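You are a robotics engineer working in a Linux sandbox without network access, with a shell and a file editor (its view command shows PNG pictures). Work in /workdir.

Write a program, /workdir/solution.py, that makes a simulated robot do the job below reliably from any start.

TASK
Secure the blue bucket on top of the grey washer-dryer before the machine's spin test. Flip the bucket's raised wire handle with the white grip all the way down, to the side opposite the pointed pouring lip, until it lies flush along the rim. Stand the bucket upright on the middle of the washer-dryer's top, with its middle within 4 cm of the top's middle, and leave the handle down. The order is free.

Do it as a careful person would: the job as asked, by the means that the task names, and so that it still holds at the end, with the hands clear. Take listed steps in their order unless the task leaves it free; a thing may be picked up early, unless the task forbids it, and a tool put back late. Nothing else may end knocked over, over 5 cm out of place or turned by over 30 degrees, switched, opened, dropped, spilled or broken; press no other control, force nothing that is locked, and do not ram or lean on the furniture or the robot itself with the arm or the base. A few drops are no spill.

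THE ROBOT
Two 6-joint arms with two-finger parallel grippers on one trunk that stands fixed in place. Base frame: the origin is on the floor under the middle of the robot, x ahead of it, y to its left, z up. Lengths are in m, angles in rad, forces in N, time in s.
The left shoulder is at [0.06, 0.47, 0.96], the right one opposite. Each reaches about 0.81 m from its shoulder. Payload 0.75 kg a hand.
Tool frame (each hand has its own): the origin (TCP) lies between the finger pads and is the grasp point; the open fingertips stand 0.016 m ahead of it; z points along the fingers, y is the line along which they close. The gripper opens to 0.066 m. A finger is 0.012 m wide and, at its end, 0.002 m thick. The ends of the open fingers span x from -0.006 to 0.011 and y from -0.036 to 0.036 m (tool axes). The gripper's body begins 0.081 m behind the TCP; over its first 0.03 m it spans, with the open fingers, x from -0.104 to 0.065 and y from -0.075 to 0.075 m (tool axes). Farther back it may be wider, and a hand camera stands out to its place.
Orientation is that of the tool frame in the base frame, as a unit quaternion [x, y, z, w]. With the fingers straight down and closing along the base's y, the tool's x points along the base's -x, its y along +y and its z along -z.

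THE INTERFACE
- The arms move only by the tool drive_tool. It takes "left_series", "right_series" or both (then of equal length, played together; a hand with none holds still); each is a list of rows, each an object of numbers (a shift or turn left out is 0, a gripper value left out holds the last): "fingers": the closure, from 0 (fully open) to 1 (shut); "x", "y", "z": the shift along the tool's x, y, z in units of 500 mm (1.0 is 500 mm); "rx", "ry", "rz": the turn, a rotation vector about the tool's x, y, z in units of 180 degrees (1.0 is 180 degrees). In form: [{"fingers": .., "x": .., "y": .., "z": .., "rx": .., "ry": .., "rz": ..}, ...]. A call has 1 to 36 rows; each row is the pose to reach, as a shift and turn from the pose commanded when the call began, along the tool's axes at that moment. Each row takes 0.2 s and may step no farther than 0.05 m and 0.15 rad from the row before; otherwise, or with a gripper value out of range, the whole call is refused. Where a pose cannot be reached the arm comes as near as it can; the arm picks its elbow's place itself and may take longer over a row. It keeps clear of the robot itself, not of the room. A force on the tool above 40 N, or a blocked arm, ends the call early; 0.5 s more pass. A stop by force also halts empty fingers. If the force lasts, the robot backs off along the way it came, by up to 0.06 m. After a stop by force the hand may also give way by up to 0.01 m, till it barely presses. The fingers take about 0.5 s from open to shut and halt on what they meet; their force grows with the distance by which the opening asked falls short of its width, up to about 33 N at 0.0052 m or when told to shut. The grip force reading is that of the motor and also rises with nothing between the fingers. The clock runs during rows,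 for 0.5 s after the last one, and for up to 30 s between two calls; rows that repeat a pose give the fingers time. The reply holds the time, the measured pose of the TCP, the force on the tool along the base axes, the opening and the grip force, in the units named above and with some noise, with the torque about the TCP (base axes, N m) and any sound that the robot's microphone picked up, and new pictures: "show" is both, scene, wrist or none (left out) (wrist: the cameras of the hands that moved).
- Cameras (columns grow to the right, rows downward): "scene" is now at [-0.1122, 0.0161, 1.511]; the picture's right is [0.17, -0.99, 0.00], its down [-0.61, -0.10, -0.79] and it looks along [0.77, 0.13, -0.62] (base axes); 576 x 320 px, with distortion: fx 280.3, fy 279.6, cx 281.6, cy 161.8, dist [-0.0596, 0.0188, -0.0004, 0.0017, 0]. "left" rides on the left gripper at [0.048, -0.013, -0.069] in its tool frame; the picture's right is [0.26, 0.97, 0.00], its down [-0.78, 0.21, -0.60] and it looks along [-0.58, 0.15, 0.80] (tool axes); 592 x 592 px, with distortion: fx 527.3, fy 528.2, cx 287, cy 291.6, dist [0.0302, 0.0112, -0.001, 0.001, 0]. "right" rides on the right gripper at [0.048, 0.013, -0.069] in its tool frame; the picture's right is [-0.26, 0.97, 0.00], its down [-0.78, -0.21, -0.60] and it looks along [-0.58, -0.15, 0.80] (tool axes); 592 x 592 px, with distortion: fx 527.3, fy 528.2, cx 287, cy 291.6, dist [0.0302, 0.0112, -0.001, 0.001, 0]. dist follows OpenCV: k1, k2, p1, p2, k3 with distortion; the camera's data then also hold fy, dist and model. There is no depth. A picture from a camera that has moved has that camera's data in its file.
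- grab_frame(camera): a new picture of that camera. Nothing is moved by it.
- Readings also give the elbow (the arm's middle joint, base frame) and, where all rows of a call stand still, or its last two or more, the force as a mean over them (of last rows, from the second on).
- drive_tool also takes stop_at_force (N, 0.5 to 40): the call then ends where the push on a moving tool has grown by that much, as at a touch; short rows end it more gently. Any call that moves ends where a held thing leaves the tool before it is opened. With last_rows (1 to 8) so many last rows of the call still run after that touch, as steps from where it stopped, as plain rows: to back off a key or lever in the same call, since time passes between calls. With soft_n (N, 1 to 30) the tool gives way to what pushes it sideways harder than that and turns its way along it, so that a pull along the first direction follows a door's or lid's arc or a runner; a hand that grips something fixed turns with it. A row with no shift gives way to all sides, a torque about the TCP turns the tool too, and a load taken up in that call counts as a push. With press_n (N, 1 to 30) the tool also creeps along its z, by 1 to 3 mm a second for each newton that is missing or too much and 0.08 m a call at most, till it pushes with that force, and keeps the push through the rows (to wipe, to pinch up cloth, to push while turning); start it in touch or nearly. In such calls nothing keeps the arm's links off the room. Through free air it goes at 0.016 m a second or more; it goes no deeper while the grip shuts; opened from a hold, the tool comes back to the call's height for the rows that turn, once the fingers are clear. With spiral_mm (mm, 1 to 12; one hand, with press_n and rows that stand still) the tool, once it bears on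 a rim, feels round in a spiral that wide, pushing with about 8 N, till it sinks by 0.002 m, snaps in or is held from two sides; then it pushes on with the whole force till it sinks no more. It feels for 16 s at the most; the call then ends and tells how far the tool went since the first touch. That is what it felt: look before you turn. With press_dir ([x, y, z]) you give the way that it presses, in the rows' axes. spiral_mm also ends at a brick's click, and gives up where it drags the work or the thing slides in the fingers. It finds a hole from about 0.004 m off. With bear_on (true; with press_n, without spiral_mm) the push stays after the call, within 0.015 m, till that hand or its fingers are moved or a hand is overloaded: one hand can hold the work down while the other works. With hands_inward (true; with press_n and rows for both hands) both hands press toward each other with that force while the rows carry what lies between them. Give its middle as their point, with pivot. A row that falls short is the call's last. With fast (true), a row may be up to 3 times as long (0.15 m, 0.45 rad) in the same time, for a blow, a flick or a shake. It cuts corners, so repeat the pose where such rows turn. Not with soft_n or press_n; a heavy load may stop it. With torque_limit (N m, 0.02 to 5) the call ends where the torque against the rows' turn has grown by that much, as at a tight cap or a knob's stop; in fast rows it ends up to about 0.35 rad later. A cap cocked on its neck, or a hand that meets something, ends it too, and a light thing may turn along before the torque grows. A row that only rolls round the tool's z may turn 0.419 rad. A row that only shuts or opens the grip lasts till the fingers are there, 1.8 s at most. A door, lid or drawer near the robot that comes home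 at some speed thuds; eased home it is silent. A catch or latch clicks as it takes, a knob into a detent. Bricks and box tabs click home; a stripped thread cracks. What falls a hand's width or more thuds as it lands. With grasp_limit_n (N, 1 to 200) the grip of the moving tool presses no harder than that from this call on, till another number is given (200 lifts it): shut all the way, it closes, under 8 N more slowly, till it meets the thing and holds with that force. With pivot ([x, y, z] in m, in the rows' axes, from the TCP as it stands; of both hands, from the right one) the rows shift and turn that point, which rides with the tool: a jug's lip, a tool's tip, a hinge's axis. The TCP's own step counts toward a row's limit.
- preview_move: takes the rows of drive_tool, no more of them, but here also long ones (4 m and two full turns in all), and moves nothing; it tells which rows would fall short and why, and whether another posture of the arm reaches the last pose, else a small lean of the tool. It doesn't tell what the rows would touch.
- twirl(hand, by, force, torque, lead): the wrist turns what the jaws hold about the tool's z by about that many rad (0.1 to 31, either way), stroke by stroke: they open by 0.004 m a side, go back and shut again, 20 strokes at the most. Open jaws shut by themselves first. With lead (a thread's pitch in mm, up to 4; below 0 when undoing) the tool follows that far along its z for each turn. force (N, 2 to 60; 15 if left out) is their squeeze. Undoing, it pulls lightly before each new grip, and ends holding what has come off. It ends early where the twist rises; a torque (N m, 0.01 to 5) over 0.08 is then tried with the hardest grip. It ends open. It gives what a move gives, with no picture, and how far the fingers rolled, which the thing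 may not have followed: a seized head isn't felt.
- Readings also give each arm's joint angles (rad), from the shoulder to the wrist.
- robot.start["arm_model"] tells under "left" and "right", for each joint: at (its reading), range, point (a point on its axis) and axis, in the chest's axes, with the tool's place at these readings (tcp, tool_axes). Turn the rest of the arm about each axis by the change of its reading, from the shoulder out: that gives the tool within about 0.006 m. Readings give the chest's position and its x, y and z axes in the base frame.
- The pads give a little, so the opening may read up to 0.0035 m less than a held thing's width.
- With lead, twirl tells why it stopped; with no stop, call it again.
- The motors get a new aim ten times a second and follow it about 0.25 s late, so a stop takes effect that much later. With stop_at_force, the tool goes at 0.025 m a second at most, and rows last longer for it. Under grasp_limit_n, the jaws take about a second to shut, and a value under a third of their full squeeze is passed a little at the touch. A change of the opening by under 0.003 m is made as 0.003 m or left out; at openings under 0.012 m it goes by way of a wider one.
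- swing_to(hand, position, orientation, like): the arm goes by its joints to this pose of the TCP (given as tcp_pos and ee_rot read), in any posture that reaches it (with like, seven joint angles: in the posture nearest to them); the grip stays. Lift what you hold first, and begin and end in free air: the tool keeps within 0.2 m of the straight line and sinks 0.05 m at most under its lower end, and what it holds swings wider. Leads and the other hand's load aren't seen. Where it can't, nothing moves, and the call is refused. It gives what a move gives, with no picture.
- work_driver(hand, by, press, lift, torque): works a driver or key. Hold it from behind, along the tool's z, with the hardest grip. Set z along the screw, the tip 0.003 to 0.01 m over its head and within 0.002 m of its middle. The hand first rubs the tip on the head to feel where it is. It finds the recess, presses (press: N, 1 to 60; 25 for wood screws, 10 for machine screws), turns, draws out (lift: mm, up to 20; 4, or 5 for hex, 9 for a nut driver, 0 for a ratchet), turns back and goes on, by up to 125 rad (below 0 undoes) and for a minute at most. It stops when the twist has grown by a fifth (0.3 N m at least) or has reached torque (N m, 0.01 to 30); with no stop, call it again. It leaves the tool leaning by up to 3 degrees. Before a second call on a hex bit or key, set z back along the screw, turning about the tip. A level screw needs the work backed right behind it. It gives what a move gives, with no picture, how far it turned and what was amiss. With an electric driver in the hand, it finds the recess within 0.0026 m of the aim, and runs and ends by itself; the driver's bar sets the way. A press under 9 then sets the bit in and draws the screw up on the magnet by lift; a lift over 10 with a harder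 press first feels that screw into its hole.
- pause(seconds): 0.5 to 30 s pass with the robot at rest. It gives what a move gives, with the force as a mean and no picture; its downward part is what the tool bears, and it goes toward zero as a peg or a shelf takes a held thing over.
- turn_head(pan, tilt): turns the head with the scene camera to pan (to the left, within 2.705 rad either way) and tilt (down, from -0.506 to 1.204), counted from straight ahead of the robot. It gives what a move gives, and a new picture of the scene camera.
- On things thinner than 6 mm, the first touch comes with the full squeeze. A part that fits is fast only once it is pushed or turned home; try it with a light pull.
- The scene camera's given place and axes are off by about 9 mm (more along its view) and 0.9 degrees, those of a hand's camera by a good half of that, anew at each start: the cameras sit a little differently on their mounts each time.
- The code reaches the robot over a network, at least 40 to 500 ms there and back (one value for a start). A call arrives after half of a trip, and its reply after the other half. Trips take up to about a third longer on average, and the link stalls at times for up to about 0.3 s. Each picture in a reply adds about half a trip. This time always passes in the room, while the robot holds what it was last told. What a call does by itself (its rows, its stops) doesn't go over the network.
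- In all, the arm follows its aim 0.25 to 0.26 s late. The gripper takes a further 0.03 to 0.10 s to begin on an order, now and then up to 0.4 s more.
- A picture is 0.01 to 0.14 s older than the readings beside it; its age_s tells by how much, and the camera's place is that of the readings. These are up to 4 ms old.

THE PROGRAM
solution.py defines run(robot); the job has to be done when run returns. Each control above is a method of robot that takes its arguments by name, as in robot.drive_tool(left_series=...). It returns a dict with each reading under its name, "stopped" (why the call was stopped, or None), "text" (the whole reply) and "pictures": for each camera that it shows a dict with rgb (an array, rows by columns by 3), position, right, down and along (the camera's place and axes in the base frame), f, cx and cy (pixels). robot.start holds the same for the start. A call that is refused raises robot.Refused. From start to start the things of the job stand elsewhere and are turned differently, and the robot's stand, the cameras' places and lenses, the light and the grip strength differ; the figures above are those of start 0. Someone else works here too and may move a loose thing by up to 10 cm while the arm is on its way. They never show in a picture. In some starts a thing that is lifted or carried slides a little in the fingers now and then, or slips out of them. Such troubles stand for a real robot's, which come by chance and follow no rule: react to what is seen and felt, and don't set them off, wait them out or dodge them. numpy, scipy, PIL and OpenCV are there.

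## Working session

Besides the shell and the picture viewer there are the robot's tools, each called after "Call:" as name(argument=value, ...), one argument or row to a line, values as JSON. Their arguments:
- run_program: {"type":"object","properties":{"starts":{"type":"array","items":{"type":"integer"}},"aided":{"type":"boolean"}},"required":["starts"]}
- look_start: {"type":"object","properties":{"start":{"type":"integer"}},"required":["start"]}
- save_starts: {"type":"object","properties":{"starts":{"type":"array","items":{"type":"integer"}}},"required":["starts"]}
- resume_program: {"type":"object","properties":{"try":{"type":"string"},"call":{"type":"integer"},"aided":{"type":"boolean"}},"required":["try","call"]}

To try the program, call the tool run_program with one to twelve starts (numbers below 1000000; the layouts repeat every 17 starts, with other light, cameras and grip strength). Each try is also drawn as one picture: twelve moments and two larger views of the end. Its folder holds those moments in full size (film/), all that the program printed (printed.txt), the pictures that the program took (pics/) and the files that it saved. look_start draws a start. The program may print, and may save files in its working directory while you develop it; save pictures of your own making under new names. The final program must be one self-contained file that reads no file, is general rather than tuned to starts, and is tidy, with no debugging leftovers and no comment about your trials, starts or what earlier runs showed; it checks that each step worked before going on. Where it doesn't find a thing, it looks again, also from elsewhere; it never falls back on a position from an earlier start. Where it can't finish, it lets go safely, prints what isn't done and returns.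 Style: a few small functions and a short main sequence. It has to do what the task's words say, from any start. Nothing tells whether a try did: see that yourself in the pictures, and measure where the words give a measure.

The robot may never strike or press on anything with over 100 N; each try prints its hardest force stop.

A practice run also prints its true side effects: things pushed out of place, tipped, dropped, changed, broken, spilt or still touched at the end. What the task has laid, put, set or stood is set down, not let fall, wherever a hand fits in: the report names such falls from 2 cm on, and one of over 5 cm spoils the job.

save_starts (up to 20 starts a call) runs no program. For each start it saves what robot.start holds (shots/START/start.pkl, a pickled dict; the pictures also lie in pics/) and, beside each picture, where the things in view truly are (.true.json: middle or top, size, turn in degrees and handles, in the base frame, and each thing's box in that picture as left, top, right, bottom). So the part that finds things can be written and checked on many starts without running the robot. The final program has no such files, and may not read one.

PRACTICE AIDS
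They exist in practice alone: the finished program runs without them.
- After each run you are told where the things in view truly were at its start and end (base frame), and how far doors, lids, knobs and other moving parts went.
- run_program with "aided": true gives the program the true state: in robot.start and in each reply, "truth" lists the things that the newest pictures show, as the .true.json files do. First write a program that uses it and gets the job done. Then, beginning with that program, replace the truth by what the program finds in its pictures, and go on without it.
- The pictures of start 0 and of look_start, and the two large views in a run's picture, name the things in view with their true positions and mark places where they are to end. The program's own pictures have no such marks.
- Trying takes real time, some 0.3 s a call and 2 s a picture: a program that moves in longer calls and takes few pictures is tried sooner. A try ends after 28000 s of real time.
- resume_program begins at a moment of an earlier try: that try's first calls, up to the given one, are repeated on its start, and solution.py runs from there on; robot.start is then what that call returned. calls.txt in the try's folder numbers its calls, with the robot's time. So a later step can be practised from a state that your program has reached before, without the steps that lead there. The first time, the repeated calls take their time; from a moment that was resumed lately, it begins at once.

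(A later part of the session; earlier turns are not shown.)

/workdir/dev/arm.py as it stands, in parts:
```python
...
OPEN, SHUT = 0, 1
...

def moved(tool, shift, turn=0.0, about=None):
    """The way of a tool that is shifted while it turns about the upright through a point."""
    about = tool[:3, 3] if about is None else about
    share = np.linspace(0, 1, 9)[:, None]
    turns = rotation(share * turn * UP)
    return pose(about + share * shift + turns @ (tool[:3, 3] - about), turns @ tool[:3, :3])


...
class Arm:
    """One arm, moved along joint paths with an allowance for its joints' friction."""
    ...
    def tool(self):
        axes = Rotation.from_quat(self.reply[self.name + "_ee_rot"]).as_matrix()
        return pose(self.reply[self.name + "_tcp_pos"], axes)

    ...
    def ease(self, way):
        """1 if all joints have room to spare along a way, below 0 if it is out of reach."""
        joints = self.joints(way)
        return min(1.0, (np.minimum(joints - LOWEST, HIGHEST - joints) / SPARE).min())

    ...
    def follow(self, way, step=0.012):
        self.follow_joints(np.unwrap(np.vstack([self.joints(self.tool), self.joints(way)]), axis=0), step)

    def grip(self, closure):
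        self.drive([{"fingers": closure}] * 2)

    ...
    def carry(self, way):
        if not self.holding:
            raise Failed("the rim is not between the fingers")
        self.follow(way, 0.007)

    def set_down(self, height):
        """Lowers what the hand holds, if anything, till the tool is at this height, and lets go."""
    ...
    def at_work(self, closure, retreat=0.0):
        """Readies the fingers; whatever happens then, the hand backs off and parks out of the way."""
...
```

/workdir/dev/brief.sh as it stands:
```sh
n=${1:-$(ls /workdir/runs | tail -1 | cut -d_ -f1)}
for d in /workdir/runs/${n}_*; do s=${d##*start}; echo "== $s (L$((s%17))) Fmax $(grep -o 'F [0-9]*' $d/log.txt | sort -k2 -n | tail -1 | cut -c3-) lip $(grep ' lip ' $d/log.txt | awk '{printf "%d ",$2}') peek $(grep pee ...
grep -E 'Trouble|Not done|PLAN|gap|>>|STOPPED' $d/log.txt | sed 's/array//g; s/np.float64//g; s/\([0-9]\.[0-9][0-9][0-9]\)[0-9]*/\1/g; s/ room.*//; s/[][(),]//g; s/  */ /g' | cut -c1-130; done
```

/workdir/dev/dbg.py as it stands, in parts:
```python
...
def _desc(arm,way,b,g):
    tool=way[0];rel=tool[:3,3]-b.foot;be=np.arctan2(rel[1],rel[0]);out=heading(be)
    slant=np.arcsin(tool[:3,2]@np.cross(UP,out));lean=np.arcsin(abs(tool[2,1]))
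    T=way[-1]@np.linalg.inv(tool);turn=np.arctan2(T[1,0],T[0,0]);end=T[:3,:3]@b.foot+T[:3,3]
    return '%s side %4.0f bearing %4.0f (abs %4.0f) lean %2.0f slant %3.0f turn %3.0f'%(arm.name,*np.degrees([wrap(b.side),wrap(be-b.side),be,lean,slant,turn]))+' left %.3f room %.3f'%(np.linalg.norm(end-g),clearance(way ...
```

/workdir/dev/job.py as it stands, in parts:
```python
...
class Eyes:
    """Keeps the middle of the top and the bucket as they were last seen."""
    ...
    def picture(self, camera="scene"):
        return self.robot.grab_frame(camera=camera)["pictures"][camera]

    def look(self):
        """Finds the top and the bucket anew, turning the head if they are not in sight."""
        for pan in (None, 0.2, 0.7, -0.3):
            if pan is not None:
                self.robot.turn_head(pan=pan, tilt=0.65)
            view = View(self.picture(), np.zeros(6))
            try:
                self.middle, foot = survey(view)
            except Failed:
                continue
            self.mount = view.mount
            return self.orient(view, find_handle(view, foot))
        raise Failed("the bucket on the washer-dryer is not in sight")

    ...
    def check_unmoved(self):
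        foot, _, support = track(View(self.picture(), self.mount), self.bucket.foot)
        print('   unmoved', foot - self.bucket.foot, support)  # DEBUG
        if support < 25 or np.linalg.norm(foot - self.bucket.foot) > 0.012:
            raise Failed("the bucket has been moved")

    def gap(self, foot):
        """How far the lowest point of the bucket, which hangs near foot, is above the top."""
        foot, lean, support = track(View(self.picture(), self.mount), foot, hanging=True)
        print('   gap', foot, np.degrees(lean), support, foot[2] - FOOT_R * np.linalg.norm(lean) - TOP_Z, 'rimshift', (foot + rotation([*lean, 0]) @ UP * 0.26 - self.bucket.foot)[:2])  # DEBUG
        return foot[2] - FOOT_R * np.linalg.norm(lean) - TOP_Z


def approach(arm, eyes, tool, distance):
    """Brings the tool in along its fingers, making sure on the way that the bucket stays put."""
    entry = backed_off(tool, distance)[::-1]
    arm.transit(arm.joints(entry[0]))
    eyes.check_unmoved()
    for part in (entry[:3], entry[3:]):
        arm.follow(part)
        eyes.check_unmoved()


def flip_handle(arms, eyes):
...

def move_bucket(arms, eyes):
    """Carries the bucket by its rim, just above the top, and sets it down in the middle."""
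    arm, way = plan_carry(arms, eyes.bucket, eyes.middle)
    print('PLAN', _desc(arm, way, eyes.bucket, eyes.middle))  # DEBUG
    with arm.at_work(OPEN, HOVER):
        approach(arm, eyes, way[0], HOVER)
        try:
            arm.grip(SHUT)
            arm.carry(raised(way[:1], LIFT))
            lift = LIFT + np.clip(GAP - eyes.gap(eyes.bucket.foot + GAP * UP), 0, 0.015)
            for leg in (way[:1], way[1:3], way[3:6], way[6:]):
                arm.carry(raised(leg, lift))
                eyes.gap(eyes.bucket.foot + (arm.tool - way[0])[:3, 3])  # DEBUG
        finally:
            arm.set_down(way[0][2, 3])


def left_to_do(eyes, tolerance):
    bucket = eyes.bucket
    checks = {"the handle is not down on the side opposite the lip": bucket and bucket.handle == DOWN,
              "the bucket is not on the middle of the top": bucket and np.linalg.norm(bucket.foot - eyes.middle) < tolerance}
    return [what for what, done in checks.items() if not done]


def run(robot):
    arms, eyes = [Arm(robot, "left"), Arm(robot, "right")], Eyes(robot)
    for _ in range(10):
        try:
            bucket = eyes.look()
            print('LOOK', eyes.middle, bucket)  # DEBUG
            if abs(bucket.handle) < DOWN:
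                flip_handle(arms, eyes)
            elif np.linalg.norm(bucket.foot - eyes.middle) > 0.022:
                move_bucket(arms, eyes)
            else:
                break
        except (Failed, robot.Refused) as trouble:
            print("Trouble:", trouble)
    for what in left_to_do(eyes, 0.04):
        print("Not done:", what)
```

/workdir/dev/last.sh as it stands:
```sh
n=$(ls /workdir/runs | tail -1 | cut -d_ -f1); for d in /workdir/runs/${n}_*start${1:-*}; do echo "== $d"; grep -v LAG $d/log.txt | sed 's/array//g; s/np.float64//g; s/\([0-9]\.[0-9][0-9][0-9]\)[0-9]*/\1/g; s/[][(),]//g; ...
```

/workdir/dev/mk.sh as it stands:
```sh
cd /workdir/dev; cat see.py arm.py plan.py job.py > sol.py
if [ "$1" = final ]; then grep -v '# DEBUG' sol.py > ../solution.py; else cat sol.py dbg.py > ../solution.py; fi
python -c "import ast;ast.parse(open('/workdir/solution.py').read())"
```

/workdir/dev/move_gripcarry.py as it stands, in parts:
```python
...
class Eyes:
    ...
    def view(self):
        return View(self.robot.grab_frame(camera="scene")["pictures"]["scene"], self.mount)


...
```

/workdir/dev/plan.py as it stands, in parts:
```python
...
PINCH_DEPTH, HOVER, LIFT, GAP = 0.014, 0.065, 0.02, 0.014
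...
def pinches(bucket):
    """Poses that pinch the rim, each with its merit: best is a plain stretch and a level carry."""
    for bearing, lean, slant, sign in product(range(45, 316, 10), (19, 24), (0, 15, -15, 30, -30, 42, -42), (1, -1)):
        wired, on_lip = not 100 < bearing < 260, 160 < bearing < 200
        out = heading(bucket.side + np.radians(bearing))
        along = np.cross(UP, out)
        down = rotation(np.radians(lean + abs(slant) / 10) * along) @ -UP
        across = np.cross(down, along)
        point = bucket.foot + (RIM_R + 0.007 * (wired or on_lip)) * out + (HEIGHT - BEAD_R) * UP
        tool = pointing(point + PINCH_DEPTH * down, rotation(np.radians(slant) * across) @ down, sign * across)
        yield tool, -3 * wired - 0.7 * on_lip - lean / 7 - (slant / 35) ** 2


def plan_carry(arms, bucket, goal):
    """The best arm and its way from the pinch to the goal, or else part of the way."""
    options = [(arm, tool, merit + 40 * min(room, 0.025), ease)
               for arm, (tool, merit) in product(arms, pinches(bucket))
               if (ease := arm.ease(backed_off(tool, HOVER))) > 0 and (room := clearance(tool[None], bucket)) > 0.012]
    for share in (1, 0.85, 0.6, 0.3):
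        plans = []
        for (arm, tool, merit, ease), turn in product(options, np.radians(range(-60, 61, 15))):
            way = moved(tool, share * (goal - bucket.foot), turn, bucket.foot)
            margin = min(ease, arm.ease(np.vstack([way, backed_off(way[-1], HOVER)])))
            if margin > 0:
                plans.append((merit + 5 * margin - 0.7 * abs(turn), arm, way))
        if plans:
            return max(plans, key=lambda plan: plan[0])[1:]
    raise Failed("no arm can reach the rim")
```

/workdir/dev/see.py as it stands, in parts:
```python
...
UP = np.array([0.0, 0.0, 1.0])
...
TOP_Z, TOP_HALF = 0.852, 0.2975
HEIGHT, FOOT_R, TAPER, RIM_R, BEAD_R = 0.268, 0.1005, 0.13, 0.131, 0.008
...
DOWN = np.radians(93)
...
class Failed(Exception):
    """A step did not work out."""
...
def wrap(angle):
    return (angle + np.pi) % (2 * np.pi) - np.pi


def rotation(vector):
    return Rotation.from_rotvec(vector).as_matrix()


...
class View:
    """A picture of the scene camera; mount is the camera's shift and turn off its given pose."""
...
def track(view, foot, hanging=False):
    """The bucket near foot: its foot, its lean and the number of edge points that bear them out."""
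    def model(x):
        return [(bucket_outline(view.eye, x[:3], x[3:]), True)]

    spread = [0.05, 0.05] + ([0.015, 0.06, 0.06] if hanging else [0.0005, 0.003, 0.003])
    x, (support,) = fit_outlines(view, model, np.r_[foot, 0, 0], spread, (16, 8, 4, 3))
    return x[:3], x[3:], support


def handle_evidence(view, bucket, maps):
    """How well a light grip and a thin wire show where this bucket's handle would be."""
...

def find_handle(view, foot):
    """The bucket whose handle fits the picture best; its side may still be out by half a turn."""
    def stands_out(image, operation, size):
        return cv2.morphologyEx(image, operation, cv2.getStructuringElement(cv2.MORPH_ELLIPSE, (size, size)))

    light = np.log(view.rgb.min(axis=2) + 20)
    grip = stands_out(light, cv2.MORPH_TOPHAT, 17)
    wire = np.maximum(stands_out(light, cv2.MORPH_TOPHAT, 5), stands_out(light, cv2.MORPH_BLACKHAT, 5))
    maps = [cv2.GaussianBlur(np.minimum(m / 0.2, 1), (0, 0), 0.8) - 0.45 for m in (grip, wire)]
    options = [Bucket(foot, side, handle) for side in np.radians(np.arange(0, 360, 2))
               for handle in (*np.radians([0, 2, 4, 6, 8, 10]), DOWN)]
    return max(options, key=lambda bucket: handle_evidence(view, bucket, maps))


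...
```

```bash
cd /workdir && sh dev/last.sh 111 | head -120
```

```text
== /workdir/runs/015_start111
 lip 22.735
LOOK 0.603 0.165 0.852 Bucketfoot=0.437 0.024 0.852 side=5.969 handle=0.034
 moved t 8.8 tcp 0.29 -0.055 1.259 err mm 2.2 3.6 -5.8 w 0.0 F 21.0
 unmoved 0. -0. 0. 108.239
 moved t 11.2 tcp 0.308 -0.05 1.252 err mm -0.9 -2.2 0.3 w 0.0 F 8.0
 unmoved 0. -0. 0. 105.625
 moved t 13.7 tcp 0.373 -0.015 1.209 err mm 0.4 0.7 -1.4 w 0.0 F 24.0
 unmoved 0. -0. 0. 97.239
 moved t 17.8 tcp 0.488 -0.052 1.21 err mm 2.2 0.7 0.1 w 0.0 F 25.0
 moved t 20.9 tcp 0.402 -0.099 1.272 err mm -2.2 -3.9 6.9 w 0.0 F 23.0
 moved t 25.9 tcp 0.491 -0.603 1.401 err mm -7. 2.3 2. w 0.0 F 14.0
 lip 22.264
LOOK 0.603 0.166 0.852 Bucketfoot=0.437 0.024 0.852 side=0.034 handle=1.623
PLAN left side 2 bearing 145 abs 147 lean 19 slant -0 turn -0 left 0.000 room 0.035-1.007 0.161 1.272 0.138 1.407 -2.003-0.481 0.266 1.124 -0.031 1.422 -1.477
 moved t 35.3 tcp 0.315 0.104 1.156 err mm 2.5 -0.8 -3.8 w 0.066 F 21.0
 unmoved 0. -0. -0. 96.890
 moved t 37.1 tcp 0.317 0.103 1.147 err mm -0.3 1. 2.1 w 0.066 F 25.0
 unmoved 0. -0. -0. 95.730
 moved t 39.2 tcp 0.331 0.091 1.095 err mm 0.6 -1.7 -3.7 w 0.066 F 8.0
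 unmoved 0. 0. -0. 93.061
 moved t 42.4 tcp 0.33 0.093 1.117 err mm -1. 0.4 -2.1 w 0.005 F 27.0
 gap 0.459 0.015 0.88 -1.507 -2.165 85.783 0.023 rimshift 0.012 -0.002
 moved t 44.3 tcp 0.332 0.093 1.117 err mm 1.1 0.1 -1.4 w 0.005 F 26.0
 gap 0.465 0.013 0.884 -1.85 -3.627 84.058 0.024 rimshift 0.012 -0.002
 moved t 46.7 tcp 0.372 0.128 1.118 err mm -0.2 -0.6 -0.7 w 0.005 F 24.0
 gap 0.504 0.046 0.883 -2.21 -3.026 86.226 0.024 rimshift 0.053 0.032
 moved t 50.8 tcp 0.435 0.183 1.12 err mm 0.2 1.2 1.4 w 0.005 F 25.0
 gap 0.569 0.101 0.886 -1.634 -3.447 91.035 0.027 rimshift 0.117 0.084
 moved t 54.0 tcp 0.497 0.235 1.119 err mm -0.3 0.3 -0.3 w 0.005 F 30.0
 gap 0.632 0.156 0.881 -0.349 -4.879 76.601 0.020 rimshift 0.173 0.133
 moved t 56.5 tcp 0.498 0.236 1.093 err mm 1. 0.9 -2.3 w 0.005 F 28.0
 moved t 60.0 tcp 0.478 0.249 1.164 err mm 0. 0.1 1.1 w 0.066 F 10.0
 moved t 66.6 tcp 0.493 0.603 1.404 err mm -5. -2.3 4.3 w 0.066 F 4.0
 lip 16.274
LOOK 0.604 0.165 0.852 Bucketfoot=0.626 0.155 0.852 side=0.0 handle=1.623
PLAN left side 0 bearing 135 abs 135 lean 20 slant -15 turn 0 left 0.000 room 0.035-0.502 0.324 1.065 0.159 1.342 -1.339-0.504 0.229 1.204 0.161 1.299 -1.348
 moved t 75.7 tcp 0.514 0.249 1.15 err mm 4.7 1.3 -7.3 w 0.066 F 25.0
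 unmoved 0. -0. -0. 111.782
 moved t 77.9 tcp 0.516 0.246 1.145 err mm 0.6 -0.9 1.5 w 0.066 F 8.0
 unmoved -0. -0. -0. 112.468
 moved t 79.8 tcp 0.537 0.245 1.099 err mm 0.3 1.1 0.2 w 0.066 F 9.0
 unmoved -0. -0. -0. 98.412
 moved t 83.0 tcp 0.534 0.242 1.118 err mm -2.5 -2.2 -1.2 w 0.005 F 31.0
 gap 0.655 0.138 0.881 -1.899 -3.879 76.217 0.021 rimshift 0.012 -0.008
 moved t 85.0 tcp 0.538 0.244 1.115 err mm 1.2 0.7 -4.4 w 0.005 F 28.0
 gap 0.662 0.139 0.88 -2.779 -5.331 76.637 0.017 rimshift 0.013 -0.003
 moved t 86.3 tcp 0.532 0.247 1.118 err mm 0.7 0.7 -0.7 w 0.005 F 31.0
 gap 0.657 0.141 0.886 -2.891 -4.627 83.909 0.024 rimshift 0.011 -0. 
 moved t 87.8 tcp 0.522 0.248 1.12 err mm -1.4 -2.2 0.8 w 0.005 F 30.0
 gap 0.646 0.144 0.886 -2.606 -3.615 86.754 0.026 rimshift 0.004 0.001
 moved t 89.0 tcp 0.516 0.254 1.119 err mm 0.8 -0.2 -0.1 w 0.005 F 28.0
 gap 0.643 0.149 0.885 -2.384 -4.588 78.081 0.023 rimshift -0.004 0.005
 moved t 90.7 tcp 0.516 0.256 1.095 err mm 0.6 1.5 -0.2 w 0.005 F 27.0
 moved t 94.2 tcp 0.485 0.26 1.167 err mm -1.8 -1.8 2.7 w 0.066 F 10.0
 moved t 100.3 tcp 0.491 0.604 1.404 err mm -7.2 -1.3 5. w 0.066 F 13.0
 lip 14.146
LOOK 0.604 0.165 0.852 Bucketfoot=0.636 0.153 0.852 side=0.279 handle=1.623
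PLAN left side 16 bearing 105 abs 121 lean 22 slant -30 turn 0 left 0.000 room 0.033-0.482 0.294 1.177 0.294 1.098 1.957-0.492 0.169 1.356 0.308 1.05 1.929
 moved t 109.5 tcp 0.54 0.264 1.142 err mm 7.6 1.9 -9.6 w 0.066 F 22.0
 unmoved -0. 0. 0. 103.668
 moved t 111.8 tcp 0.541 0.261 1.138 err mm -1.1 -0.4 -0.1 w 0.066 F 6.0
 unmoved -0. -0. 0. 103.924
 moved t 113.6 tcp 0.571 0.259 1.099 err mm 0.1 -2. 0.1 w 0.066 F 9.0
 unmoved -0. 0. 0. 96.374
 moved t 116.9 tcp 0.572 0.262 1.115 err mm 0.2 0.9 -3.7 w 0.005 F 29.0
 gap 0.66 0.137 0.878 -2.253 -1.601 84.050 0.021 rimshift 0.017 -0.006
 moved t 118.6 tcp 0.573 0.262 1.115 err mm 1.2 1.3 -4.5 w 0.005 F 31.0
 gap 0.662 0.138 0.879 -2.413 -1.833 87.957 0.021 rimshift 0.018 -0.004
 moved t 119.9 tcp 0.562 0.263 1.12 err mm -0.9 -0.9 1.2 w 0.005 F 29.0
 gap 0.653 0.135 0.886 -3.199 -2.3 90.200 0.027 rimshift 0.006 -0.004
 moved t 121.4 tcp 0.551 0.267 1.12 err mm -0.1 -1.7 1. w 0.005 F 26.0
 gap 0.643 0.142 0.885 -2.556 -2.066 93.494 0.026 rimshift -0.003 0.001
 moved t 122.8 tcp 0.54 0.274 1.12 err mm 0.8 0.9 0.8 w 0.006 F 26.0
 gap 0.633 0.148 0.885 -2.395 -2.578 96.408 0.027 rimshift -0.014 0.006
 moved t 124.5 tcp 0.539 0.274 1.094 err mm -0.8 0.4 -0.7 w 0.006 F 24.0
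 moved t 128.0 tcp 0.497 0.276 1.159 err mm -0.9 -0.4 3.8 w 0.065 F 9.0
 moved t 134.9 tcp 0.492 0.603 1.41 err mm -6.3 -2.3 11. w 0.065 F 15.0
 lip 16.165
LOOK 0.604 0.165 0.852 Bucketfoot=0.63 0.154 0.852 side=0.279 handle=1.623
PLAN left side 16 bearing 115 abs 131 lean 21 slant -15 turn -0 left 0.000 room 0.035-0.468 0.346 1.031 0.115 1.34 -1.234-0.471 0.234 1.197 0.118 1.286 -1.243
 moved t 143.9 tcp 0.526 0.254 1.143 err mm 6.5 -0.4 -14.2 w 0.065 F 27.0
 unmoved -0. -0. -0. 110.318
 moved t 146.4 tcp 0.524 0.253 1.143 err mm -2.2 0.5 0.3 w 0.065 F 5.0
 unmoved -0. -0. 0. 108.951
 moved t 148.2 tcp 0.548 0.248 1.099 err mm 1. -0.7 0.1 w 0.065 F 8.0
 unmoved -0. -0. -0. 100.347
 moved t 151.5 tcp 0.546 0.249 1.117 err mm -1.4 0. -1.8 w 0.005 F 31.0
 gap 0.669 0.14 0.881 -2.031 -7.254 72.458 0.015 rimshift 0.006 -0.005
 moved t 152.5 tcp 0.546 0.249 1.119 err mm -0.6 0.1 -0.1 w 0.005 F 18.0
 gap 0.666 0.138 0.884 -2.383 -4.869 84.187 0.022 rimshift 0.014 -0.005
 moved t 154.6 tcp 0.542 0.254 1.115 err mm 1.8 1.9 -3.8 w 0.005 F 32.0
 gap 0.665 0.146 0.879 -1.776 -5.995 82.594 0.016 rimshift 0.008 0. 
 moved t 156.0 tcp 0.53 0.253 1.12 err mm -1.3 -2.6 1. w 0.005 F 31.0
 gap 0.652 0.143 0.885 -2.441 -5.295 88.406 0.022 rimshift -0.002 -0. 
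 moved t 157.3 tcp 0.522 0.259 1.119 err mm -0.1 -1. 0.6 w 0.005 F 29.0
 gap 0.643 0.15 0.885 -2.152 -4.467 90.883 0.023 rimshift -0.006 0.007
 moved t 159.0 tcp 0.522 0.259 1.095 err mm -0.1 0.3 0.4 w 0.005 F 26.0
 moved t 162.5 tcp 0.492 0.267 1.165 err mm 0.4 0.7 0.2 w 0.066 F 8.0
 moved t 168.4 tcp 0.494 0.602 1.404 err mm -4.3 -3.1 4.4 w 0.066 F 9.0
 lip 14.423
LOOK 0.604 0.167 0.852 Bucketfoot=0.636 0.155 0.852 side=0.209 handle=1.623
PLAN left side 12 bearing 105 abs 117 lean 22 slant -30 turn -0 left 0.000 room 0.033-0.444 0.298 1.172 0.228 1.072 2.075-0.452 0.171 1.353 0.24 1.022 2.051
 moved t 177.6 tcp 0.542 0.272 1.146 err mm 1.2 1. -5. w 0.066 F 19.0
 unmoved 0. -0. 0. 105.155
 moved t 179.8 tcp 0.552 0.272 1.136 err mm 1.8 1.7 -2.4 w 0.066 F 6.0
 unmoved 0. -0. 0. 103.454
 moved t 181.5 tcp 0.578 0.265 1.099 err mm -1. -2. -0.2 w 0.066 F 5.0
 unmoved 0. -0. 0. 94.112
 moved t 184.7 tcp 0.58 0.267 1.113 err mm 0.9 -0.4 -6.2 w 0.006 F 26.0
 gap 0.654 0.143 0.869 -0.959 -0.725 89.008 0.015 rimshift 0.015 -0.008
 moved t 186.7 tcp 0.58 0.266 1.115 err mm 1.4 -0.6 -4.4 w 0.006 F 30.0
 gap 0.66 0.14 0.873 -1.561 -1.544 86.661 0.017 rimshift 0.017 -0.008
 moved t 188.0 tcp 0.572 0.272 1.118 err mm 0.5 1.8 -1.2 w 0.006 F 29.0
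 gap 0.652 0.147 0.876 -1.181 -1.203 91.211 0.020 rimshift 0.01 -0.002
 moved t 189.4 tcp 0.558 0.272 1.122 err mm -0.9 -1.9 2.8 w 0.006 F 27.0
 gap 0.64 0.147 0.88 -1.341 -1.7 94.614 0.023 rimshift -0.004 -0.002
 moved t 190.9 tcp 0.547 0.279 1.119 err mm 0.1 -0. -0.4 w 0.006 F 25.0
 gap 0.629 0.153 0.878 -1.776 -1.513 91.611 0.021 rimshift -0.014 0.006
 moved t 192.5 tcp 0.547 0.279 1.097 err mm 0.1 0.1 2. w 0.006 F 23.0
```

```bash
cd /workdir/dev && mkdir -p v1 && cp see.py arm.py plan.py job.py dbg.py v1/ && python - <<'EOF'
import re
def sub(path, old, new):
    s = open(path).read()
    assert s.count(old) == 1, (path, old, s.count(old))
    open(path, 'w').write(s.replace(old, new))

sub('see.py', '''    return x[:3], x[3:], support
''', '''    return x[:3], np.r_[x[3:], 0.0], support
''')
sub('see.py', '''def find_handle(view, foot):
    """The bucket whose handle fits the picture best; its side may still be out by half a turn."""
''', '''def find_handle(view, foot, expected):
    """The bucket whose handle fits the picture best; its side may still be out by half a turn.

    A lowered handle may hide behind the rim: then the expected bucket, if any, gives the side."""
''')
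sub('see.py', '''    light = np.log(view.rgb.min(axis=2) + 20)
''', '''    def likelihood(bucket):
        familiar = np.exp(-(wrap(bucket.side - expected.side) / 0.3) ** 2) if expected else 0.0
        return handle_evidence(view, bucket, maps) + 8 * familiar

    light = np.log(view.rgb.min(axis=2) + 20)
''')
sub('see.py', 'key=lambda bucket: handle_evidence(view, bucket, maps))', 'key=likelihood)')

sub('arm.py', '''def moved(tool, shift, turn=0.0, about=None):
    """The way of a tool that is shifted while it turns about the upright through a point."""
''', '''def moved(tool, shift, turn=(0.0, 0.0, 0.0), about=None):
    """The way of a tool that is shifted while it turns, by a rotation vector, about a point."""
''')
sub('arm.py', 'rotation(share * turn * UP)', 'rotation(share * turn)')

sub('plan.py', '(19, 24)', '(16, 22)')
sub('plan.py', '''    """The best arm and its way from the pinch to the goal, or else part of the way."""
''', '''    """The best arm, pinch, shift and turn that take the bucket to the goal, or else toward it."""
''')
sub('plan.py', '''    for share in (1, 0.85, 0.6, 0.3):
''', '''    for shift in np.outer((1, 0.85, 0.6, 0.3), goal - bucket.foot):
''')
sub('plan.py', 'moved(tool, share * (goal - bucket.foot), turn, bucket.foot)', 'moved(tool, shift, turn * UP, bucket.foot)')
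sub('plan.py', '0.7 * abs(turn), arm, way))', '0.7 * abs(turn), arm, tool, shift, turn))')

s = open('job.py').read()
a, b = s.index('    def gap(self'), s.index('def approach')
s = s[:a] + '''    def hanging(self, foot):
        """The foot and the lean of the bucket, which should hang near foot."""
        foot, lean, support = track(View(self.picture(), self.mount), foot, hanging=True)
        print('   gap', foot, np.degrees(lean), support, foot[2] - FOOT_R * np.linalg.norm(lean) - TOP_Z, 'rimshift', (foot + rotation(lean) @ UP * 0.26 - self.bucket.foot)[:2])  # DEBUG
        if support < 25:
            raise Failed("the bucket does not hang where it should")
        return foot, lean

    def note_turn(self, turn):
        self.bucket = self.bucket._replace(side=self.bucket.side + turn)


''' + s[b:]
a, b = s.index('def move_bucket'), s.index('def left_to_do')
s = s[:a] + '''def level_way(arm, foot, lean, goal, turn):
    """The way that takes the hanging bucket's foot to goal and rights it as far as the arm can."""
    ways = [moved(arm.tool, goal - foot + rest * FOOT_R * np.linalg.norm(lean) * UP, turn * UP - (1 - rest) * lean, foot)
            for rest in (0.3, 0.65, 1.0)]
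    return max(ways, key=lambda way: min(arm.ease(way[1:]), 0))


def move_bucket(arms, eyes):
    """Carries the bucket by its rim, just above the top, and sets it down in the middle."""
    arm, pinch, shift, turn = plan_carry(arms, eyes.bucket, eyes.middle)
    print('PLAN', _desc(arm, moved(pinch, shift, turn * UP, eyes.bucket.foot), eyes.bucket, eyes.middle))  # DEBUG
    with arm.at_work(OPEN, HOVER):
        approach(arm, eyes, pinch, HOVER)
        aim, height = eyes.bucket.foot + GAP * UP, arm.tool[2, 3]
        try:
            arm.grip(SHUT)
            arm.carry(moved(arm.tool, LIFT * UP))
            foot, lean = eyes.hanging(aim)
            for share in (0, 0.5, 0.5, 0):
                aim = aim + share * shift
                arm.carry(level_way(arm, foot, lean, aim, share * turn))
                eyes.note_turn(share * turn)
                foot, lean = eyes.hanging(aim)
                height = arm.tool[2, 3] - (foot[2] - TOP_Z)
        finally:
            arm.set_down(height)


''' + s[b:]
a = s.index('def left_to_do')
s = s[:a] + '''def left_to_do(eyes, tolerance):
    bucket = eyes.bucket
    checks = {"the handle is not down on the side opposite the lip": bucket and bucket.handle == DOWN,
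              "the bucket is not on the middle of the top": bucket and np.linalg.norm(bucket.foot - eyes.middle) < tolerance}
    return [what for what, done in checks.items() if not done]


def next_step(eyes):
    bucket = eyes.look()
    print('LOOK', eyes.middle, bucket)  # DEBUG
    if abs(bucket.handle) < DOWN:
        return flip_handle
    return move_bucket if np.linalg.norm(bucket.foot - eyes.middle) > 0.02 else None


def run(robot):
    arms, eyes = [Arm(robot, "left"), Arm(robot, "right")], Eyes(robot)
    for steps_left in range(10, -1, -1):
        try:
            step = next_step(eyes)
            if not (step and steps_left):
                break
            step(arms, eyes)
        except (Failed, robot.Refused) as trouble:
            print("Trouble:", trouble)
    for what in left_to_do(eyes, 0.04):
        print("Not done:", what)
'''
s = s.replace('find_handle(view, foot))', 'find_handle(view, foot, self.bucket))')
s = s.replace('''        arm.follow(part)
        eyes.check_unmoved()
''', '''        arm.follow(part)
        eyes.check_unmoved()
        if distance == HOVER: _keep(arm, eyes, tool)  # DEBUG
''')
open('job.py', 'w').write(s)
open('dbg.py', 'a').write('''_n = [0]
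def _keep(arm, eyes, tool):
    import pickle
    _n[0] += 1
    p = eyes.picture(arm.name); p['rgb'] = np.asarray(p['rgb'], np.uint8)
    pickle.dump(dict(pic=dict(p), tool=arm.tool, plan=tool, foot=eyes.bucket.foot, side=eyes.bucket.side, name=arm.name), open('hover%d.pkl' % _n[0], 'wb'))
''')
EOF
sh mk.sh
```

```text
(no output)
```

Call:
run_program(
  starts=[104,106,111,116,117,103,105,102],
  aided=true,
)

```text
start 104: the program ran to its end; ended at 88 s after 43 calls; force stops 0; side effects: none; picture: runs/016_start104/film.png
truly, at the start (base frame, m): bucket handle middle [0.453, 0.142, 1.23], turned to 0.0 degrees (shut 93.0, open -93.0); bucket middle [0.453, 0.142, 0.984], turned -13.0 degrees; masking tape strip middle [0.318, -0.428, 0.792], turned -90.0 degrees; grey washer-dryer program dial middle [0.277, 0.386, 0.797], turned to 45.0 degrees (shut 0.0, open 315.0); masking tape strip middle [0.288, 0.271, 0.831], turned -90.0 degrees; white washer soap drawer middle [0.373, -0.418, 0.77], slid to 0.0 (shut 0.0, open 0.17); white washer program dial middle [0.308, -0.619, 0.777], turned to 108.0 degrees (shut 0.0, open 324.0)
truly, at the end (base frame, m): bucket handle middle [0.563, 0.132, 1.09], turned to 93.0 degrees (shut 93.0, open -93.0); bucket middle [0.591, 0.262, 0.984], turned -12.0 degrees; masking tape strip middle [0.318, -0.428, 0.792], turned -90.0 degrees; white washer soap drawer middle [0.373, -0.418, 0.77], slid to 0.0 (shut 0.0, open 0.17); white washer program dial middle [0.308, -0.619, 0.777], turned to 108.0 degrees (shut 0.0, open 324.0)
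truly, parts that move: bucket handle turns from 93 (shut) to -93 (open) degrees: 0 at the start, 0 to 93 on the way, 93 at the end; grey washer-dryer program dial turns from 0 (shut) to 315 (open) degrees: 45 at the start, 45 to 45 on the way, 45 at the end; white washer soap drawer slides from 0 (shut) to 170 (open) mm: 0 at the start, 0 to 0 on the way, 0 at the end; white washer program dial turns from 0 (shut) to 324 (open) degrees: 108 at the start, 108 to 108 on the way, 108 at the end; grey washer-dryer spin dial turns from -90 (shut) to 90 (open) degrees: 30 at the start, 30 to 30 on the way, 30 at the end

start 106: the program ran to its end; ended at 62 s after 37 calls; force stops 0; side effects: none; picture: runs/016_start106/film.png
truly, at the start (base frame, m): bucket handle middle [0.571, 0.106, 1.23], turned to 0.0 degrees (shut 93.0, open -93.0); bucket middle [0.571, 0.106, 0.984], turned -29.0 degrees; masking tape strip middle [0.318, -0.478, 0.792], turned -90.0 degrees; grey washer-dryer program dial middle [0.277, 0.336, 0.797], turned to 45.0 degrees (shut 0.0, open 315.0); white washer soap drawer middle [0.373, -0.468, 0.77], slid to 0.0 (shut 0.0, open 0.17); masking tape strip middle [0.288, 0.221, 0.831], turned -90.0 degrees; white washer program dial middle [0.308, -0.669, 0.777], turned to 108.0 degrees (shut 0.0, open 324.0)
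truly, at the end (base frame, m): bucket handle middle [0.531, 0.096, 1.09], turned to 93.0 degrees (shut 93.0, open -93.0); bucket middle [0.587, 0.217, 0.984], turned -25.0 degrees; grey washer-dryer top top [0.601, 0.215, 0.852], turned -90.0 degrees; masking tape strip middle [0.318, -0.478, 0.792], turned -90.0 degrees; white washer soap drawer middle [0.373, -0.468, 0.77], slid to 0.0 (shut 0.0, open 0.17); white washer program dial middle [0.308, -0.669, 0.777], turned to 108.0 degrees (shut 0.0, open 324.0)
truly, parts that move: bucket handle turns from 93 (shut) to -93 (open) degrees: 0 at the start, 0 to 93 on the way, 93 at the end; grey washer-dryer program dial turns from 0 (shut) to 315 (open) degrees: 45 at the start, 45 to 45 on the way, 45 at the end; white washer soap drawer slides from 0 (shut) to 170 (open) mm: 0 at the start, 0 to 0 on the way, 0 at the end; white washer program dial turns from 0 (shut) to 324 (open) degrees: 108 at the start, 108 to 108 on the way, 108 at the end; grey washer-dryer spin dial turns from -90 (shut) to 90 (open) degrees: 30 at the start, 30 to 30 on the way, 30 at the end

start 111: the program ran to its end; ended at 65 s after 37 calls; force stops 0; side effects: none; picture: runs/016_start111/film.png
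truly, at the start (base frame, m): bucket handle middle [0.422, 0.023, 1.23], turned to 0.0 degrees (shut 93.0, open -93.0); bucket middle [0.422, 0.023, 0.984], turned 72.0 degrees; masking tape strip middle [0.318, -0.528, 0.792], turned -90.0 degrees; white washer soap drawer middle [0.373, -0.518, 0.77], slid to 0.0 (shut 0.0, open 0.17); grey washer-dryer program dial middle [0.277, 0.286, 0.797], turned to 45.0 degrees (shut 0.0, open 315.0); masking tape strip middle [0.288, 0.171, 0.831], turned -90.0 degrees
truly, at the end (base frame, m): bucket middle [0.588, 0.16, 0.984], turned 72.0 degrees
truly, parts that move: bucket handle turns from 93 (shut) to -93 (open) degrees: 0 at the start, 0 to 93 on the way, 93 at the end; white washer soap drawer slides from 0 (shut) to 170 (open) mm: 0 at the start, 0 to 0 on the way, 0 at the end; grey washer-dryer program dial turns from 0 (shut) to 315 (open) degrees: 45 at the start, 45 to 45 on the way, 45 at the end; grey washer-dryer spin dial turns from -90 (shut) to 90 (open) degrees: 30 at the start, 30 to 30 on the way, 30 at the end

start 116: the program ran to its end; ended at 83 s after 45 calls; force stops 0; side effects: none; picture: runs/016_start116/film.png
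truly, at the start (base frame, m): bucket handle middle [0.531, 0.041, 1.23], turned to 0.0 degrees (shut 93.0, open -93.0); bucket middle [0.531, 0.041, 0.984], turned -41.0 degrees; masking tape strip middle [0.318, -0.578, 0.792], turned -90.0 degrees; white washer soap drawer middle [0.373, -0.568, 0.77], slid to 0.0 (shut 0.0, open 0.17); grey washer-dryer program dial middle [0.277, 0.236, 0.797], turned to 45.0 degrees (shut 0.0, open 315.0)
truly, at the end (base frame, m): bucket handle middle [0.502, 0.012, 1.09], turned to 93.0 degrees (shut 93.0, open -93.0); bucket middle [0.585, 0.116, 0.984], turned -39.0 degrees; masking tape strip middle [0.318, -0.578, 0.792], turned -90.0 degrees; white washer soap drawer middle [0.373, -0.568, 0.77], slid to 0.0 (shut 0.0, open 0.17)
truly, parts that move: bucket handle turns from 93 (shut) to -93 (open) degrees: 0 at the start, 0 to 93 on the way, 93 at the end; white washer soap drawer slides from 0 (shut) to 170 (open) mm: 0 at the start, 0 to 0 on the way, 0 at the end; grey washer-dryer program dial turns from 0 (shut) to 315 (open) degrees: 45 at the start, 45 to 45 on the way, 45 at the end; grey washer-dryer spin dial turns from -90 (shut) to 90 (open) degrees: 30 at the start, 30 to 30 on the way, 30 at the end; grey washer-dryer prewash button slides from 0 (shut) to 2 (open) mm: -0 at the start, -0 to -0 on the way, -0 at the end; grey washer-dryer start button slides from 0 (shut) to 2 (open) mm: -0 at the start, -0 to -0 on the way, -0 at the end

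start 117: the program ran to its end; ended at 64 s after 37 calls; force stops 0; side effects: none; picture: runs/016_start117/film.png
truly, at the start (base frame, m): bucket handle middle [0.56, 0.079, 1.23], turned to 0.0 degrees (shut 93.0, open -93.0); bucket middle [0.56, 0.079, 0.984], turned -34.0 degrees; grey washer-dryer top top [0.601, 0.215, 0.852], turned -90.0 degrees; masking tape strip middle [0.318, -0.478, 0.792], turned -90.0 degrees; grey washer-dryer program dial middle [0.277, 0.336, 0.797], turned to 45.0 degrees (shut 0.0, open 315.0); white washer soap drawer middle [0.373, -0.468, 0.77], slid to 0.0 (shut 0.0, open 0.17); masking tape strip middle [0.288, 0.221, 0.831], turned -90.0 degrees; white washer program dial middle [0.308, -0.669, 0.777], turned to 108.0 degrees (shut 0.0, open 324.0)
truly, at the end (base frame, m): bucket handle middle [0.492, 0.122, 1.09], turned to 93.0 degrees (shut 93.0, open -93.0); bucket middle [0.585, 0.216, 0.984], turned -45.0 degrees; masking tape strip middle [0.318, -0.478, 0.792], turned -90.0 degrees; white washer soap drawer middle [0.373, -0.468, 0.77], slid to 0.0 (shut 0.0, open 0.17); white washer program dial middle [0.308, -0.669, 0.777], turned to 108.0 degrees (shut 0.0, open 324.0)
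truly, parts that move: bucket handle turns from 93 (shut) to -93 (open) degrees: 0 at the start, 0 to 93 on the way, 93 at the end; grey washer-dryer program dial turns from 0 (shut) to 315 (open) degrees: 45 at the start, 45 to 45 on the way, 45 at the end; white washer soap drawer slides from 0 (shut) to 170 (open) mm: 0 at the start, 0 to 0 on the way, 0 at the end; white washer program dial turns from 0 (shut) to 324 (open) degrees: 108 at the start, 108 to 108 on the way, 108 at the end; grey washer-dryer spin dial turns from -90 (shut) to 90 (open) degrees: 30 at the start, 30 to 30 on the way, 30 at the end

start 103: the program ran to its end; ended at 83 s after 41 calls; force stops 0; side effects: none; picture: runs/016_start103/film.png
truly, at the start (base frame, m): bucket handle middle [0.49, 0.047, 1.23], turned to 0.0 degrees (shut 93.0, open -93.0); bucket middle [0.49, 0.047, 0.984], turned -156.0 degrees; grey washer-dryer power button middle [0.337, 0.341, 0.817], slid to -0.0 (shut 0.0, open 0.002); masking tape strip middle [0.368, -0.528, 0.792], turned -90.0 degrees; grey washer-dryer program dial middle [0.327, 0.286, 0.797], turned to 45.0 degrees (shut 0.0, open 315.0); white washer soap drawer middle [0.423, -0.518, 0.77], slid to 0.0 (shut 0.0, open 0.17); masking tape strip middle [0.338, 0.171, 0.831], turned -90.0 degrees
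truly, at the end (base frame, m): bucket handle middle [0.595, 0.292, 1.09], turned to 93.0 degrees (shut 93.0, open -93.0); bucket middle [0.643, 0.169, 0.984], turned -159.0 degrees
truly, parts that move: bucket handle turns from 93 (shut) to -93 (open) degrees: 0 at the start, 0 to 93 on the way, 93 at the end; grey washer-dryer power button slides from 0 (shut) to 2 (open) mm: -0 at the start, -0 to -0 on the way, -0 at the end; grey washer-dryer program dial turns from 0 (shut) to 315 (open) degrees: 45 at the start, 45 to 45 on the way, 45 at the end; white washer soap drawer slides from 0 (shut) to 170 (open) mm: 0 at the start, 0 to 0 on the way, 0 at the end; grey washer-dryer spin dial turns from -90 (shut) to 90 (open) degrees: 30 at the start, 30 to 30 on the way, 30 at the end; grey washer-dryer rinse plus button slides from 0 (shut) to 2 (open) mm: -0 at the start, -0 to -0 on the way, -0 at the end; grey washer-dryer delay button slides from 0 (shut) to 2 (open) mm: -0 at the start, -0 to -0 on the way, -0 at the end; grey washer-dryer drum light button slides from 0 (shut) to 2 (open) mm: -0 at the start, -0 to -0 on the way, -0 at the end

start 105: the program ran to its end; ended at 77 s after 39 calls; force stops 0; side effects: none; picture: runs/016_start105/film.png
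truly, at the start (base frame, m): bucket handle middle [0.421, -0.006, 1.23], turned to 0.0 degrees (shut 93.0, open -93.0); bucket middle [0.421, -0.006, 0.984], turned -84.0 degrees; slim washer power button middle [0.326, 0.679, 0.801], slid to -0.0 (shut 0.0, open 0.002); masking tape strip middle [0.318, -0.678, 0.792], turned -90.0 degrees; slim washer prewash button middle [0.326, 0.713, 0.799], slid to -0.0 (shut 0.0, open 0.002); white washer soap drawer middle [0.373, -0.668, 0.77], slid to 0.0 (shut 0.0, open 0.17)
truly, at the end (base frame, m): bucket handle middle [0.459, -0.003, 1.09], turned to 93.0 degrees (shut 93.0, open -93.0); bucket middle [0.591, 0.016, 0.984], turned -82.0 degrees; grey washer-dryer top top [0.601, 0.015, 0.852], turned -90.0 degrees; masking tape strip middle [0.318, -0.678, 0.792], turned -90.0 degrees; white washer soap drawer middle [0.373, -0.668, 0.77], slid to 0.0 (shut 0.0, open 0.17)
truly, parts that move: bucket handle turns from 93 (shut) to -93 (open) degrees: 0 at the start, 0 to 93 on the way, 93 at the end; slim washer power button slides from 0 (shut) to 2 (open) mm: -0 at the start, -0 to -0 on the way, -0 at the end; slim washer prewash button slides from 0 (shut) to 2 (open) mm: -0 at the start, -0 to -0 on the way, -0 at the end; white washer soap drawer slides from 0 (shut) to 170 (open) mm: 0 at the start, 0 to 0 on the way, 0 at the end; grey washer-dryer program dial turns from 0 (shut) to 315 (open) degrees: 45 at the start, 45 to 45 on the way, 45 at the end; grey washer-dryer rinse plus button slides from 0 (shut) to 2 (open) mm: -0 at the start, -0 to -0 on the way, -0 at the end; grey washer-dryer delay button slides from 0 (shut) to 2 (open) mm: -0 at the start, -0 to -0 on the way, -0 at the end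; grey washer-dryer prewash button slides from 0 (shut) to 2 (open) mm: -0 at the start, -0 to -0 on the way, -0 at the end

start 102: the program ran to its end; ended at 103 s after 45 calls; force stops 0; side effects: none; picture: runs/016_start102/film.png
truly, at the start (base frame, m): bucket handle middle [0.466, 0.072, 1.23], turned to 0.0 degrees (shut 93.0, open -93.0); bucket middle [0.466, 0.072, 0.984], turned -72.0 degrees; grey washer-dryer power button middle [0.337, 0.391, 0.817], slid to -0.0 (shut 0.0, open 0.002); masking tape strip middle [0.368, -0.478, 0.792], turned -90.0 degrees; grey washer-dryer program dial middle [0.327, 0.336, 0.797], turned to 45.0 degrees (shut 0.0, open 315.0); white washer soap drawer middle [0.423, -0.468, 0.77], slid to 0.0 (shut 0.0, open 0.17); masking tape strip middle [0.338, 0.221, 0.831], turned -90.0 degrees; white washer program dial middle [0.358, -0.669, 0.777], turned to 108.0 degrees (shut 0.0, open 324.0)
truly, at the end (base frame, m): bucket handle middle [0.577, 0.093, 1.09], turned to 93.0 degrees (shut 93.0, open -93.0); bucket middle [0.639, 0.21, 0.984], turned -28.0 degrees; masking tape strip middle [0.368, -0.478, 0.792], turned -90.0 degrees; white washer soap drawer middle [0.423, -0.468, 0.77], slid to 0.0 (shut 0.0, open 0.17); white washer program dial middle [0.358, -0.669, 0.777], turned to 108.0 degrees (shut 0.0, open 324.0)
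truly, parts that move: bucket handle turns from 93 (shut) to -93 (open) degrees: 0 at the start, 0 to 93 on the way, 93 at the end; grey washer-dryer power button slides from 0 (shut) to 2 (open) mm: -0 at the start, -0 to -0 on the way, -0 at the end; grey washer-dryer program dial turns from 0 (shut) to 315 (open) degrees: 45 at the start, 45 to 45 on the way, 45 at the end; white washer soap drawer slides from 0 (shut) to 170 (open) mm: 0 at the start, 0 to 0 on the way, 0 at the end; white washer program dial turns from 0 (shut) to 324 (open) degrees: 108 at the start, 108 to 108 on the way, 108 at the end; grey washer-dryer drum light button slides from 0 (shut) to 2 (open) mm: -0 at the start, -0 to -0 on the way, -0 at the end; grey washer-dryer spin dial turns from -90 (shut) to 90 (open) degrees: 30 at the start, 30 to 30 on the way, 30 at the end; grey washer-dryer start button slides from 0 (shut) to 2 (open) mm: -0 at the start, -0 to -0 on the way, -0 at the end
```

```bash
cd /workdir && sh dev/brief.sh 016 && cat dev/mont.py dev/data.py && ls runs/016_start106 runs/016_start106/pics
```

```text
== 102 (L0) Fmax 35 lip 15 14 43 12 16  peek 76  sup 98 97 100 99 99 95 
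PLAN left side -160 bearing -115 abs 85 lean 18 slant -15 turn 45 left 0.000
 gap 0.465 0.067 0.863 0.438 -2.83 0. 97.065 0.005 rimshift -0.011 -0.005
 gap 0.463 0.07 0.866 0.015 -1.149 0. 99.059 0.012 rimshift -0.004 0. 
 gap 0.554 0.14 0.865 -0.692 -1.315 0. 101.882 0.010 rimshift 0.085 0.072
 gap 0.631 0.211 0.863 -0.739 -0.543 0. 89.518 0.009 rimshift 0.166 0.145
 gap 0.634 0.214 0.865 -0.327 -0.318 0. 86.052 0.012 rimshift 0.171 0.145
== 103 (L1) Fmax 31 lip 43 24 18  peek  sup 115 116 110 82 81 80 
PLAN left side 116 bearing 55 abs 171 lean 18 slant 15 turn -0 left 0.000
 gap 0.482 0.062 0.866 0.343 1.264 0. 81.729 0.011 rimshift 0. 0.002
 gap 0.486 0.056 0.866 -0.113 0.183 0. 81.495 0.013 rimshift -0.001 -0.002
 gap 0.543 0.115 0.86 -0.615 4.56 0. 85.013 -0.000 rimshift 0.075 0.06 
 gap 0.627 0.174 0.862 0.214 2.299 0. 88.216 0.005 rimshift 0.15 0.115
 gap 0.633 0.182 0.863 -0.067 0.988 0. 87.924 0.009 rimshift 0.15 0.124
== 104 (L2) Fmax 31 lip 43 24 22 13  peek  sup 112 111 111 87 110 110 102 
PLAN left side -106 bearing -115 abs 139 lean 16 slant -0 turn -0 left 0.000
Trouble: the bucket has been moved
PLAN left side -108 bearing -115 abs 137 lean 16 slant 0 turn -0 left 0.000
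 gap 0.51 0.197 0.875 -0.336 -4.891 0. 93.578 0.014 rimshift 0.002 -0.008
 gap 0.486 0.204 0.873 -0.705 -2.355 0. 83.433 0.016 rimshift -0.011 0.001
 gap 0.556 0.253 0.855 3.087 -1.929 0. 96.903 -0.003 rimshift 0.061 0.032
 gap 0.592 0.275 0.86 2.604 0.45 0. 89.227 0.003 rimshift 0.107 0.057
 gap 0.606 0.272 0.866 0.843 0.218 0. 93.074 0.012 rimshift 0.121 0.062
== 105 (L3) Fmax 37 lip 21 19 11  peek  sup 106 105 105 94 92 87 
PLAN left side -174 bearing -105 abs 81 lean 20 slant -42 turn -0 left 0.000
 gap 0.431 0.002 0.864 0.305 -2.99 0. 82.796 0.006 rimshift -0.006 0.001
 gap 0.421 -0.001 0.868 0.383 -0.825 0. 81.560 0.014 rimshift -0.005 -0.002
 gap 0.504 0.014 0.862 0.266 0.737 0. 92.055 0.008 rimshift 0.085 0.013
 gap 0.59 0.022 0.865 0.174 0.167 0. 95.136 0.012 rimshift 0.168 0.022
 gap 0.589 0.023 0.857 0.231 0.237 0. 99.811 0.004 rimshift 0.167 0.022
== 106 (L4) Fmax 29 lip 26 26 20  peek  sup 112 113 111 102 103 99 
PLAN left side -118 bearing -105 abs 137 lean 16 slant 0 turn -0 left 0.000
 gap 0.555 0.141 0.871 -0.391 -3.262 0. 89.273 0.013 rimshift -0.019 0.015
 gap 0.561 0.129 0.866 -0.227 -0.981 0. 85.005 0.012 rimshift -0.003 0.002
 gap 0.566 0.184 0.862 -0.666 -1.238 0. 78.944 0.007 rimshift 0.002 0.059
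 gap 0.572 0.24 0.87 0.249 0.777 0. 83.459 0.016 rimshift 0.017 0.111
 gap 0.571 0.239 0.864 0.15 0.926 0. 84.739 0.009 rimshift 0.016 0.111
== 111 (L9) Fmax 32 lip 22 24 15  peek  sup 108 104 97 106 104 99 
PLAN left side -16 bearing 135 abs 119 lean 18 slant -15 turn 0 left 0.000
 gap 0.443 0.018 0.867 0.077 -0.62 0. 93.152 0.013 rimshift 0.003 -0.007
 gap 0.436 0.024 0.866 0.217 -0.197 0. 98.905 0.013 rimshift -0.001 -0.002
 gap 0.525 0.094 0.866 0.03 -1.828 0. 86.450 0.010 rimshift 0.08 0.069
 gap 0.6 0.168 0.865 0.205 0.063 0. 91.816 0.012 rimshift 0.163 0.142
 gap 0.607 0.168 0.864 1.252 -1.793 0. 84.508 0.008 rimshift 0.162 0.138
== 116 (L14) Fmax 32 lip 13 13 52 23 19  peek 88  sup 114 113 114 104 108 95 
PLAN left side -130 bearing -135 abs 95 lean 19 slant -30 turn -0 left 0.000
 gap 0.546 0.027 0.865 -0.003 -2.034 0. 97.693 0.009 rimshift -0.003 -0.011
 gap 0.546 0.035 0.868 -0.219 -1.122 0. 93.342 0.014 rimshift 0.001 -0.003
 gap 0.562 0.08 0.865 0.469 0.696 0. 91.922 0.011 rimshift 0.025 0.039
 gap 0.593 0.113 0.864 0.464 0.696 0. 99.212 0.011 rimshift 0.057 0.072
 gap 0.596 0.114 0.859 0.387 0.315 0. 95.290 0.005 rimshift 0.058 0.074
== 117 (L15) Fmax 31 lip 26 19 4  peek  sup 101 101 103 94 94 83 
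PLAN left side -126 bearing -115 abs 119 lean 18 slant -15 turn 0 left 0.000
 gap 0.546 0.03 0.878 -3.965 -4.836 0. 85.649 0.015 rimshift -0.026 -0.018
 gap 0.551 0.063 0.867 -1.404 -1.685 0. 87.880 0.011 rimshift -0.006 0.004
 gap 0.563 0.135 0.862 -0.225 -0.108 0. 98.993 0.009 rimshift 0.013 0.07 
 gap 0.578 0.203 0.868 0.451 -0.367 0. 92.027 0.014 rimshift 0.027 0.135
 gap 0.575 0.203 0.866 0.269 0.041 0. 98.783 0.013 rimshift 0.026 0.135
import sys,cv2,numpy as np
out=sys.argv[1];cols=int(sys.argv[2]);w=int(sys.argv[3]);fs=sys.argv[4:]
ims=[]
for f in fs:
    im=cv2.imread(f);im=cv2.resize(im,(w,im.shape[0]*w//im.shape[1]),interpolation=cv2.INTER_AREA if w<im.shape[1] else cv2.INTER_CUBIC)
    im=(255*(im/255.)**0.75).astype(np.uint8)
    cv2.putText(im,f.split('/')[-1][:-4] if len(set(x.split('/')[1] for x in fs))==1 else f.split('/')[1]+' '+f.split('/')[-1][:-4],(3,14),0,0.5,(0,0,255),1);ims.append(im)
rows=[]
for i in range(0,len(ims),cols):
    r=ims[i:i+cols];h=max(a.shape[0] for a in r)
    r=[np.pad(a,((0,h-a.shape[0]),(0,0),(0,0))) for a in r]+[np.zeros((h,w,3),np.uint8)]*(cols-len(r))
    rows.append(np.hstack(r))
cv2.imwrite(out,np.vstack(rows))
import pickle,json,numpy as np,glob,os
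TOP={}
def load(s):
    d=pickle.load(open(f'/workdir/shots/{s}/start.pkl','rb'));T={}
    for c in ['left','right','scene']:
        for t in json.load(open(f'/workdir/shots/{s}/pics/000_{c}.true.json'))['things']: T[t['name']]=t
    if 'grey washer-dryer program dial' in T: top=np.array(T['grey washer-dryer program dial']['pivot'][:2])+[0.312,-0.121]
    else: top=np.array(T['white washer soap drawer']['centre'][:2])+[0.228,0.683]
    return d,np.array(T['bucket']['centre'][:2]),np.radians(T['bucket']['yaw']),top
def starts(): return sorted(int(os.path.basename(p)) for p in glob.glob('/workdir/shots/*'))
def picture(path):
    import cv2
    p=json.load(open(path[:-4]+'.json'));p={k:(np.array(v) if isinstance(v,list) else v) for k,v in p.items()};p['rgb']=cv2.imread(path)[...,::-1].copy();return p
runs/016_start106:
calls.txt
film
film.png
hover1.pkl
hover2.pkl
log.txt
pics
printed.txt
solution.py

runs/016_start106/pics:
000_left.json
000_left.png
000_right.json
000_right.png
000_scene.json
000_scene.png
001_scene.json
001_scene.png
005_scene.json
005_scene.png
007_scene.json
007_scene.png
009_scene.json
009_scene.png
014_scene.json
014_scene.png
018_scene.json
018_scene.png
020_scene.json
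020_scene.png
021_left.json
021_left.png
023_scene.json
023_scene.png
024_left.json
024_left.png
027_scene.json
027_scene.png
029_scene.json
029_scene.png
031_scene.json
031_scene.png
033_scene.json
033_scene.png
035_scene.json
035_scene.png
042_scene.json
042_scene.png
```

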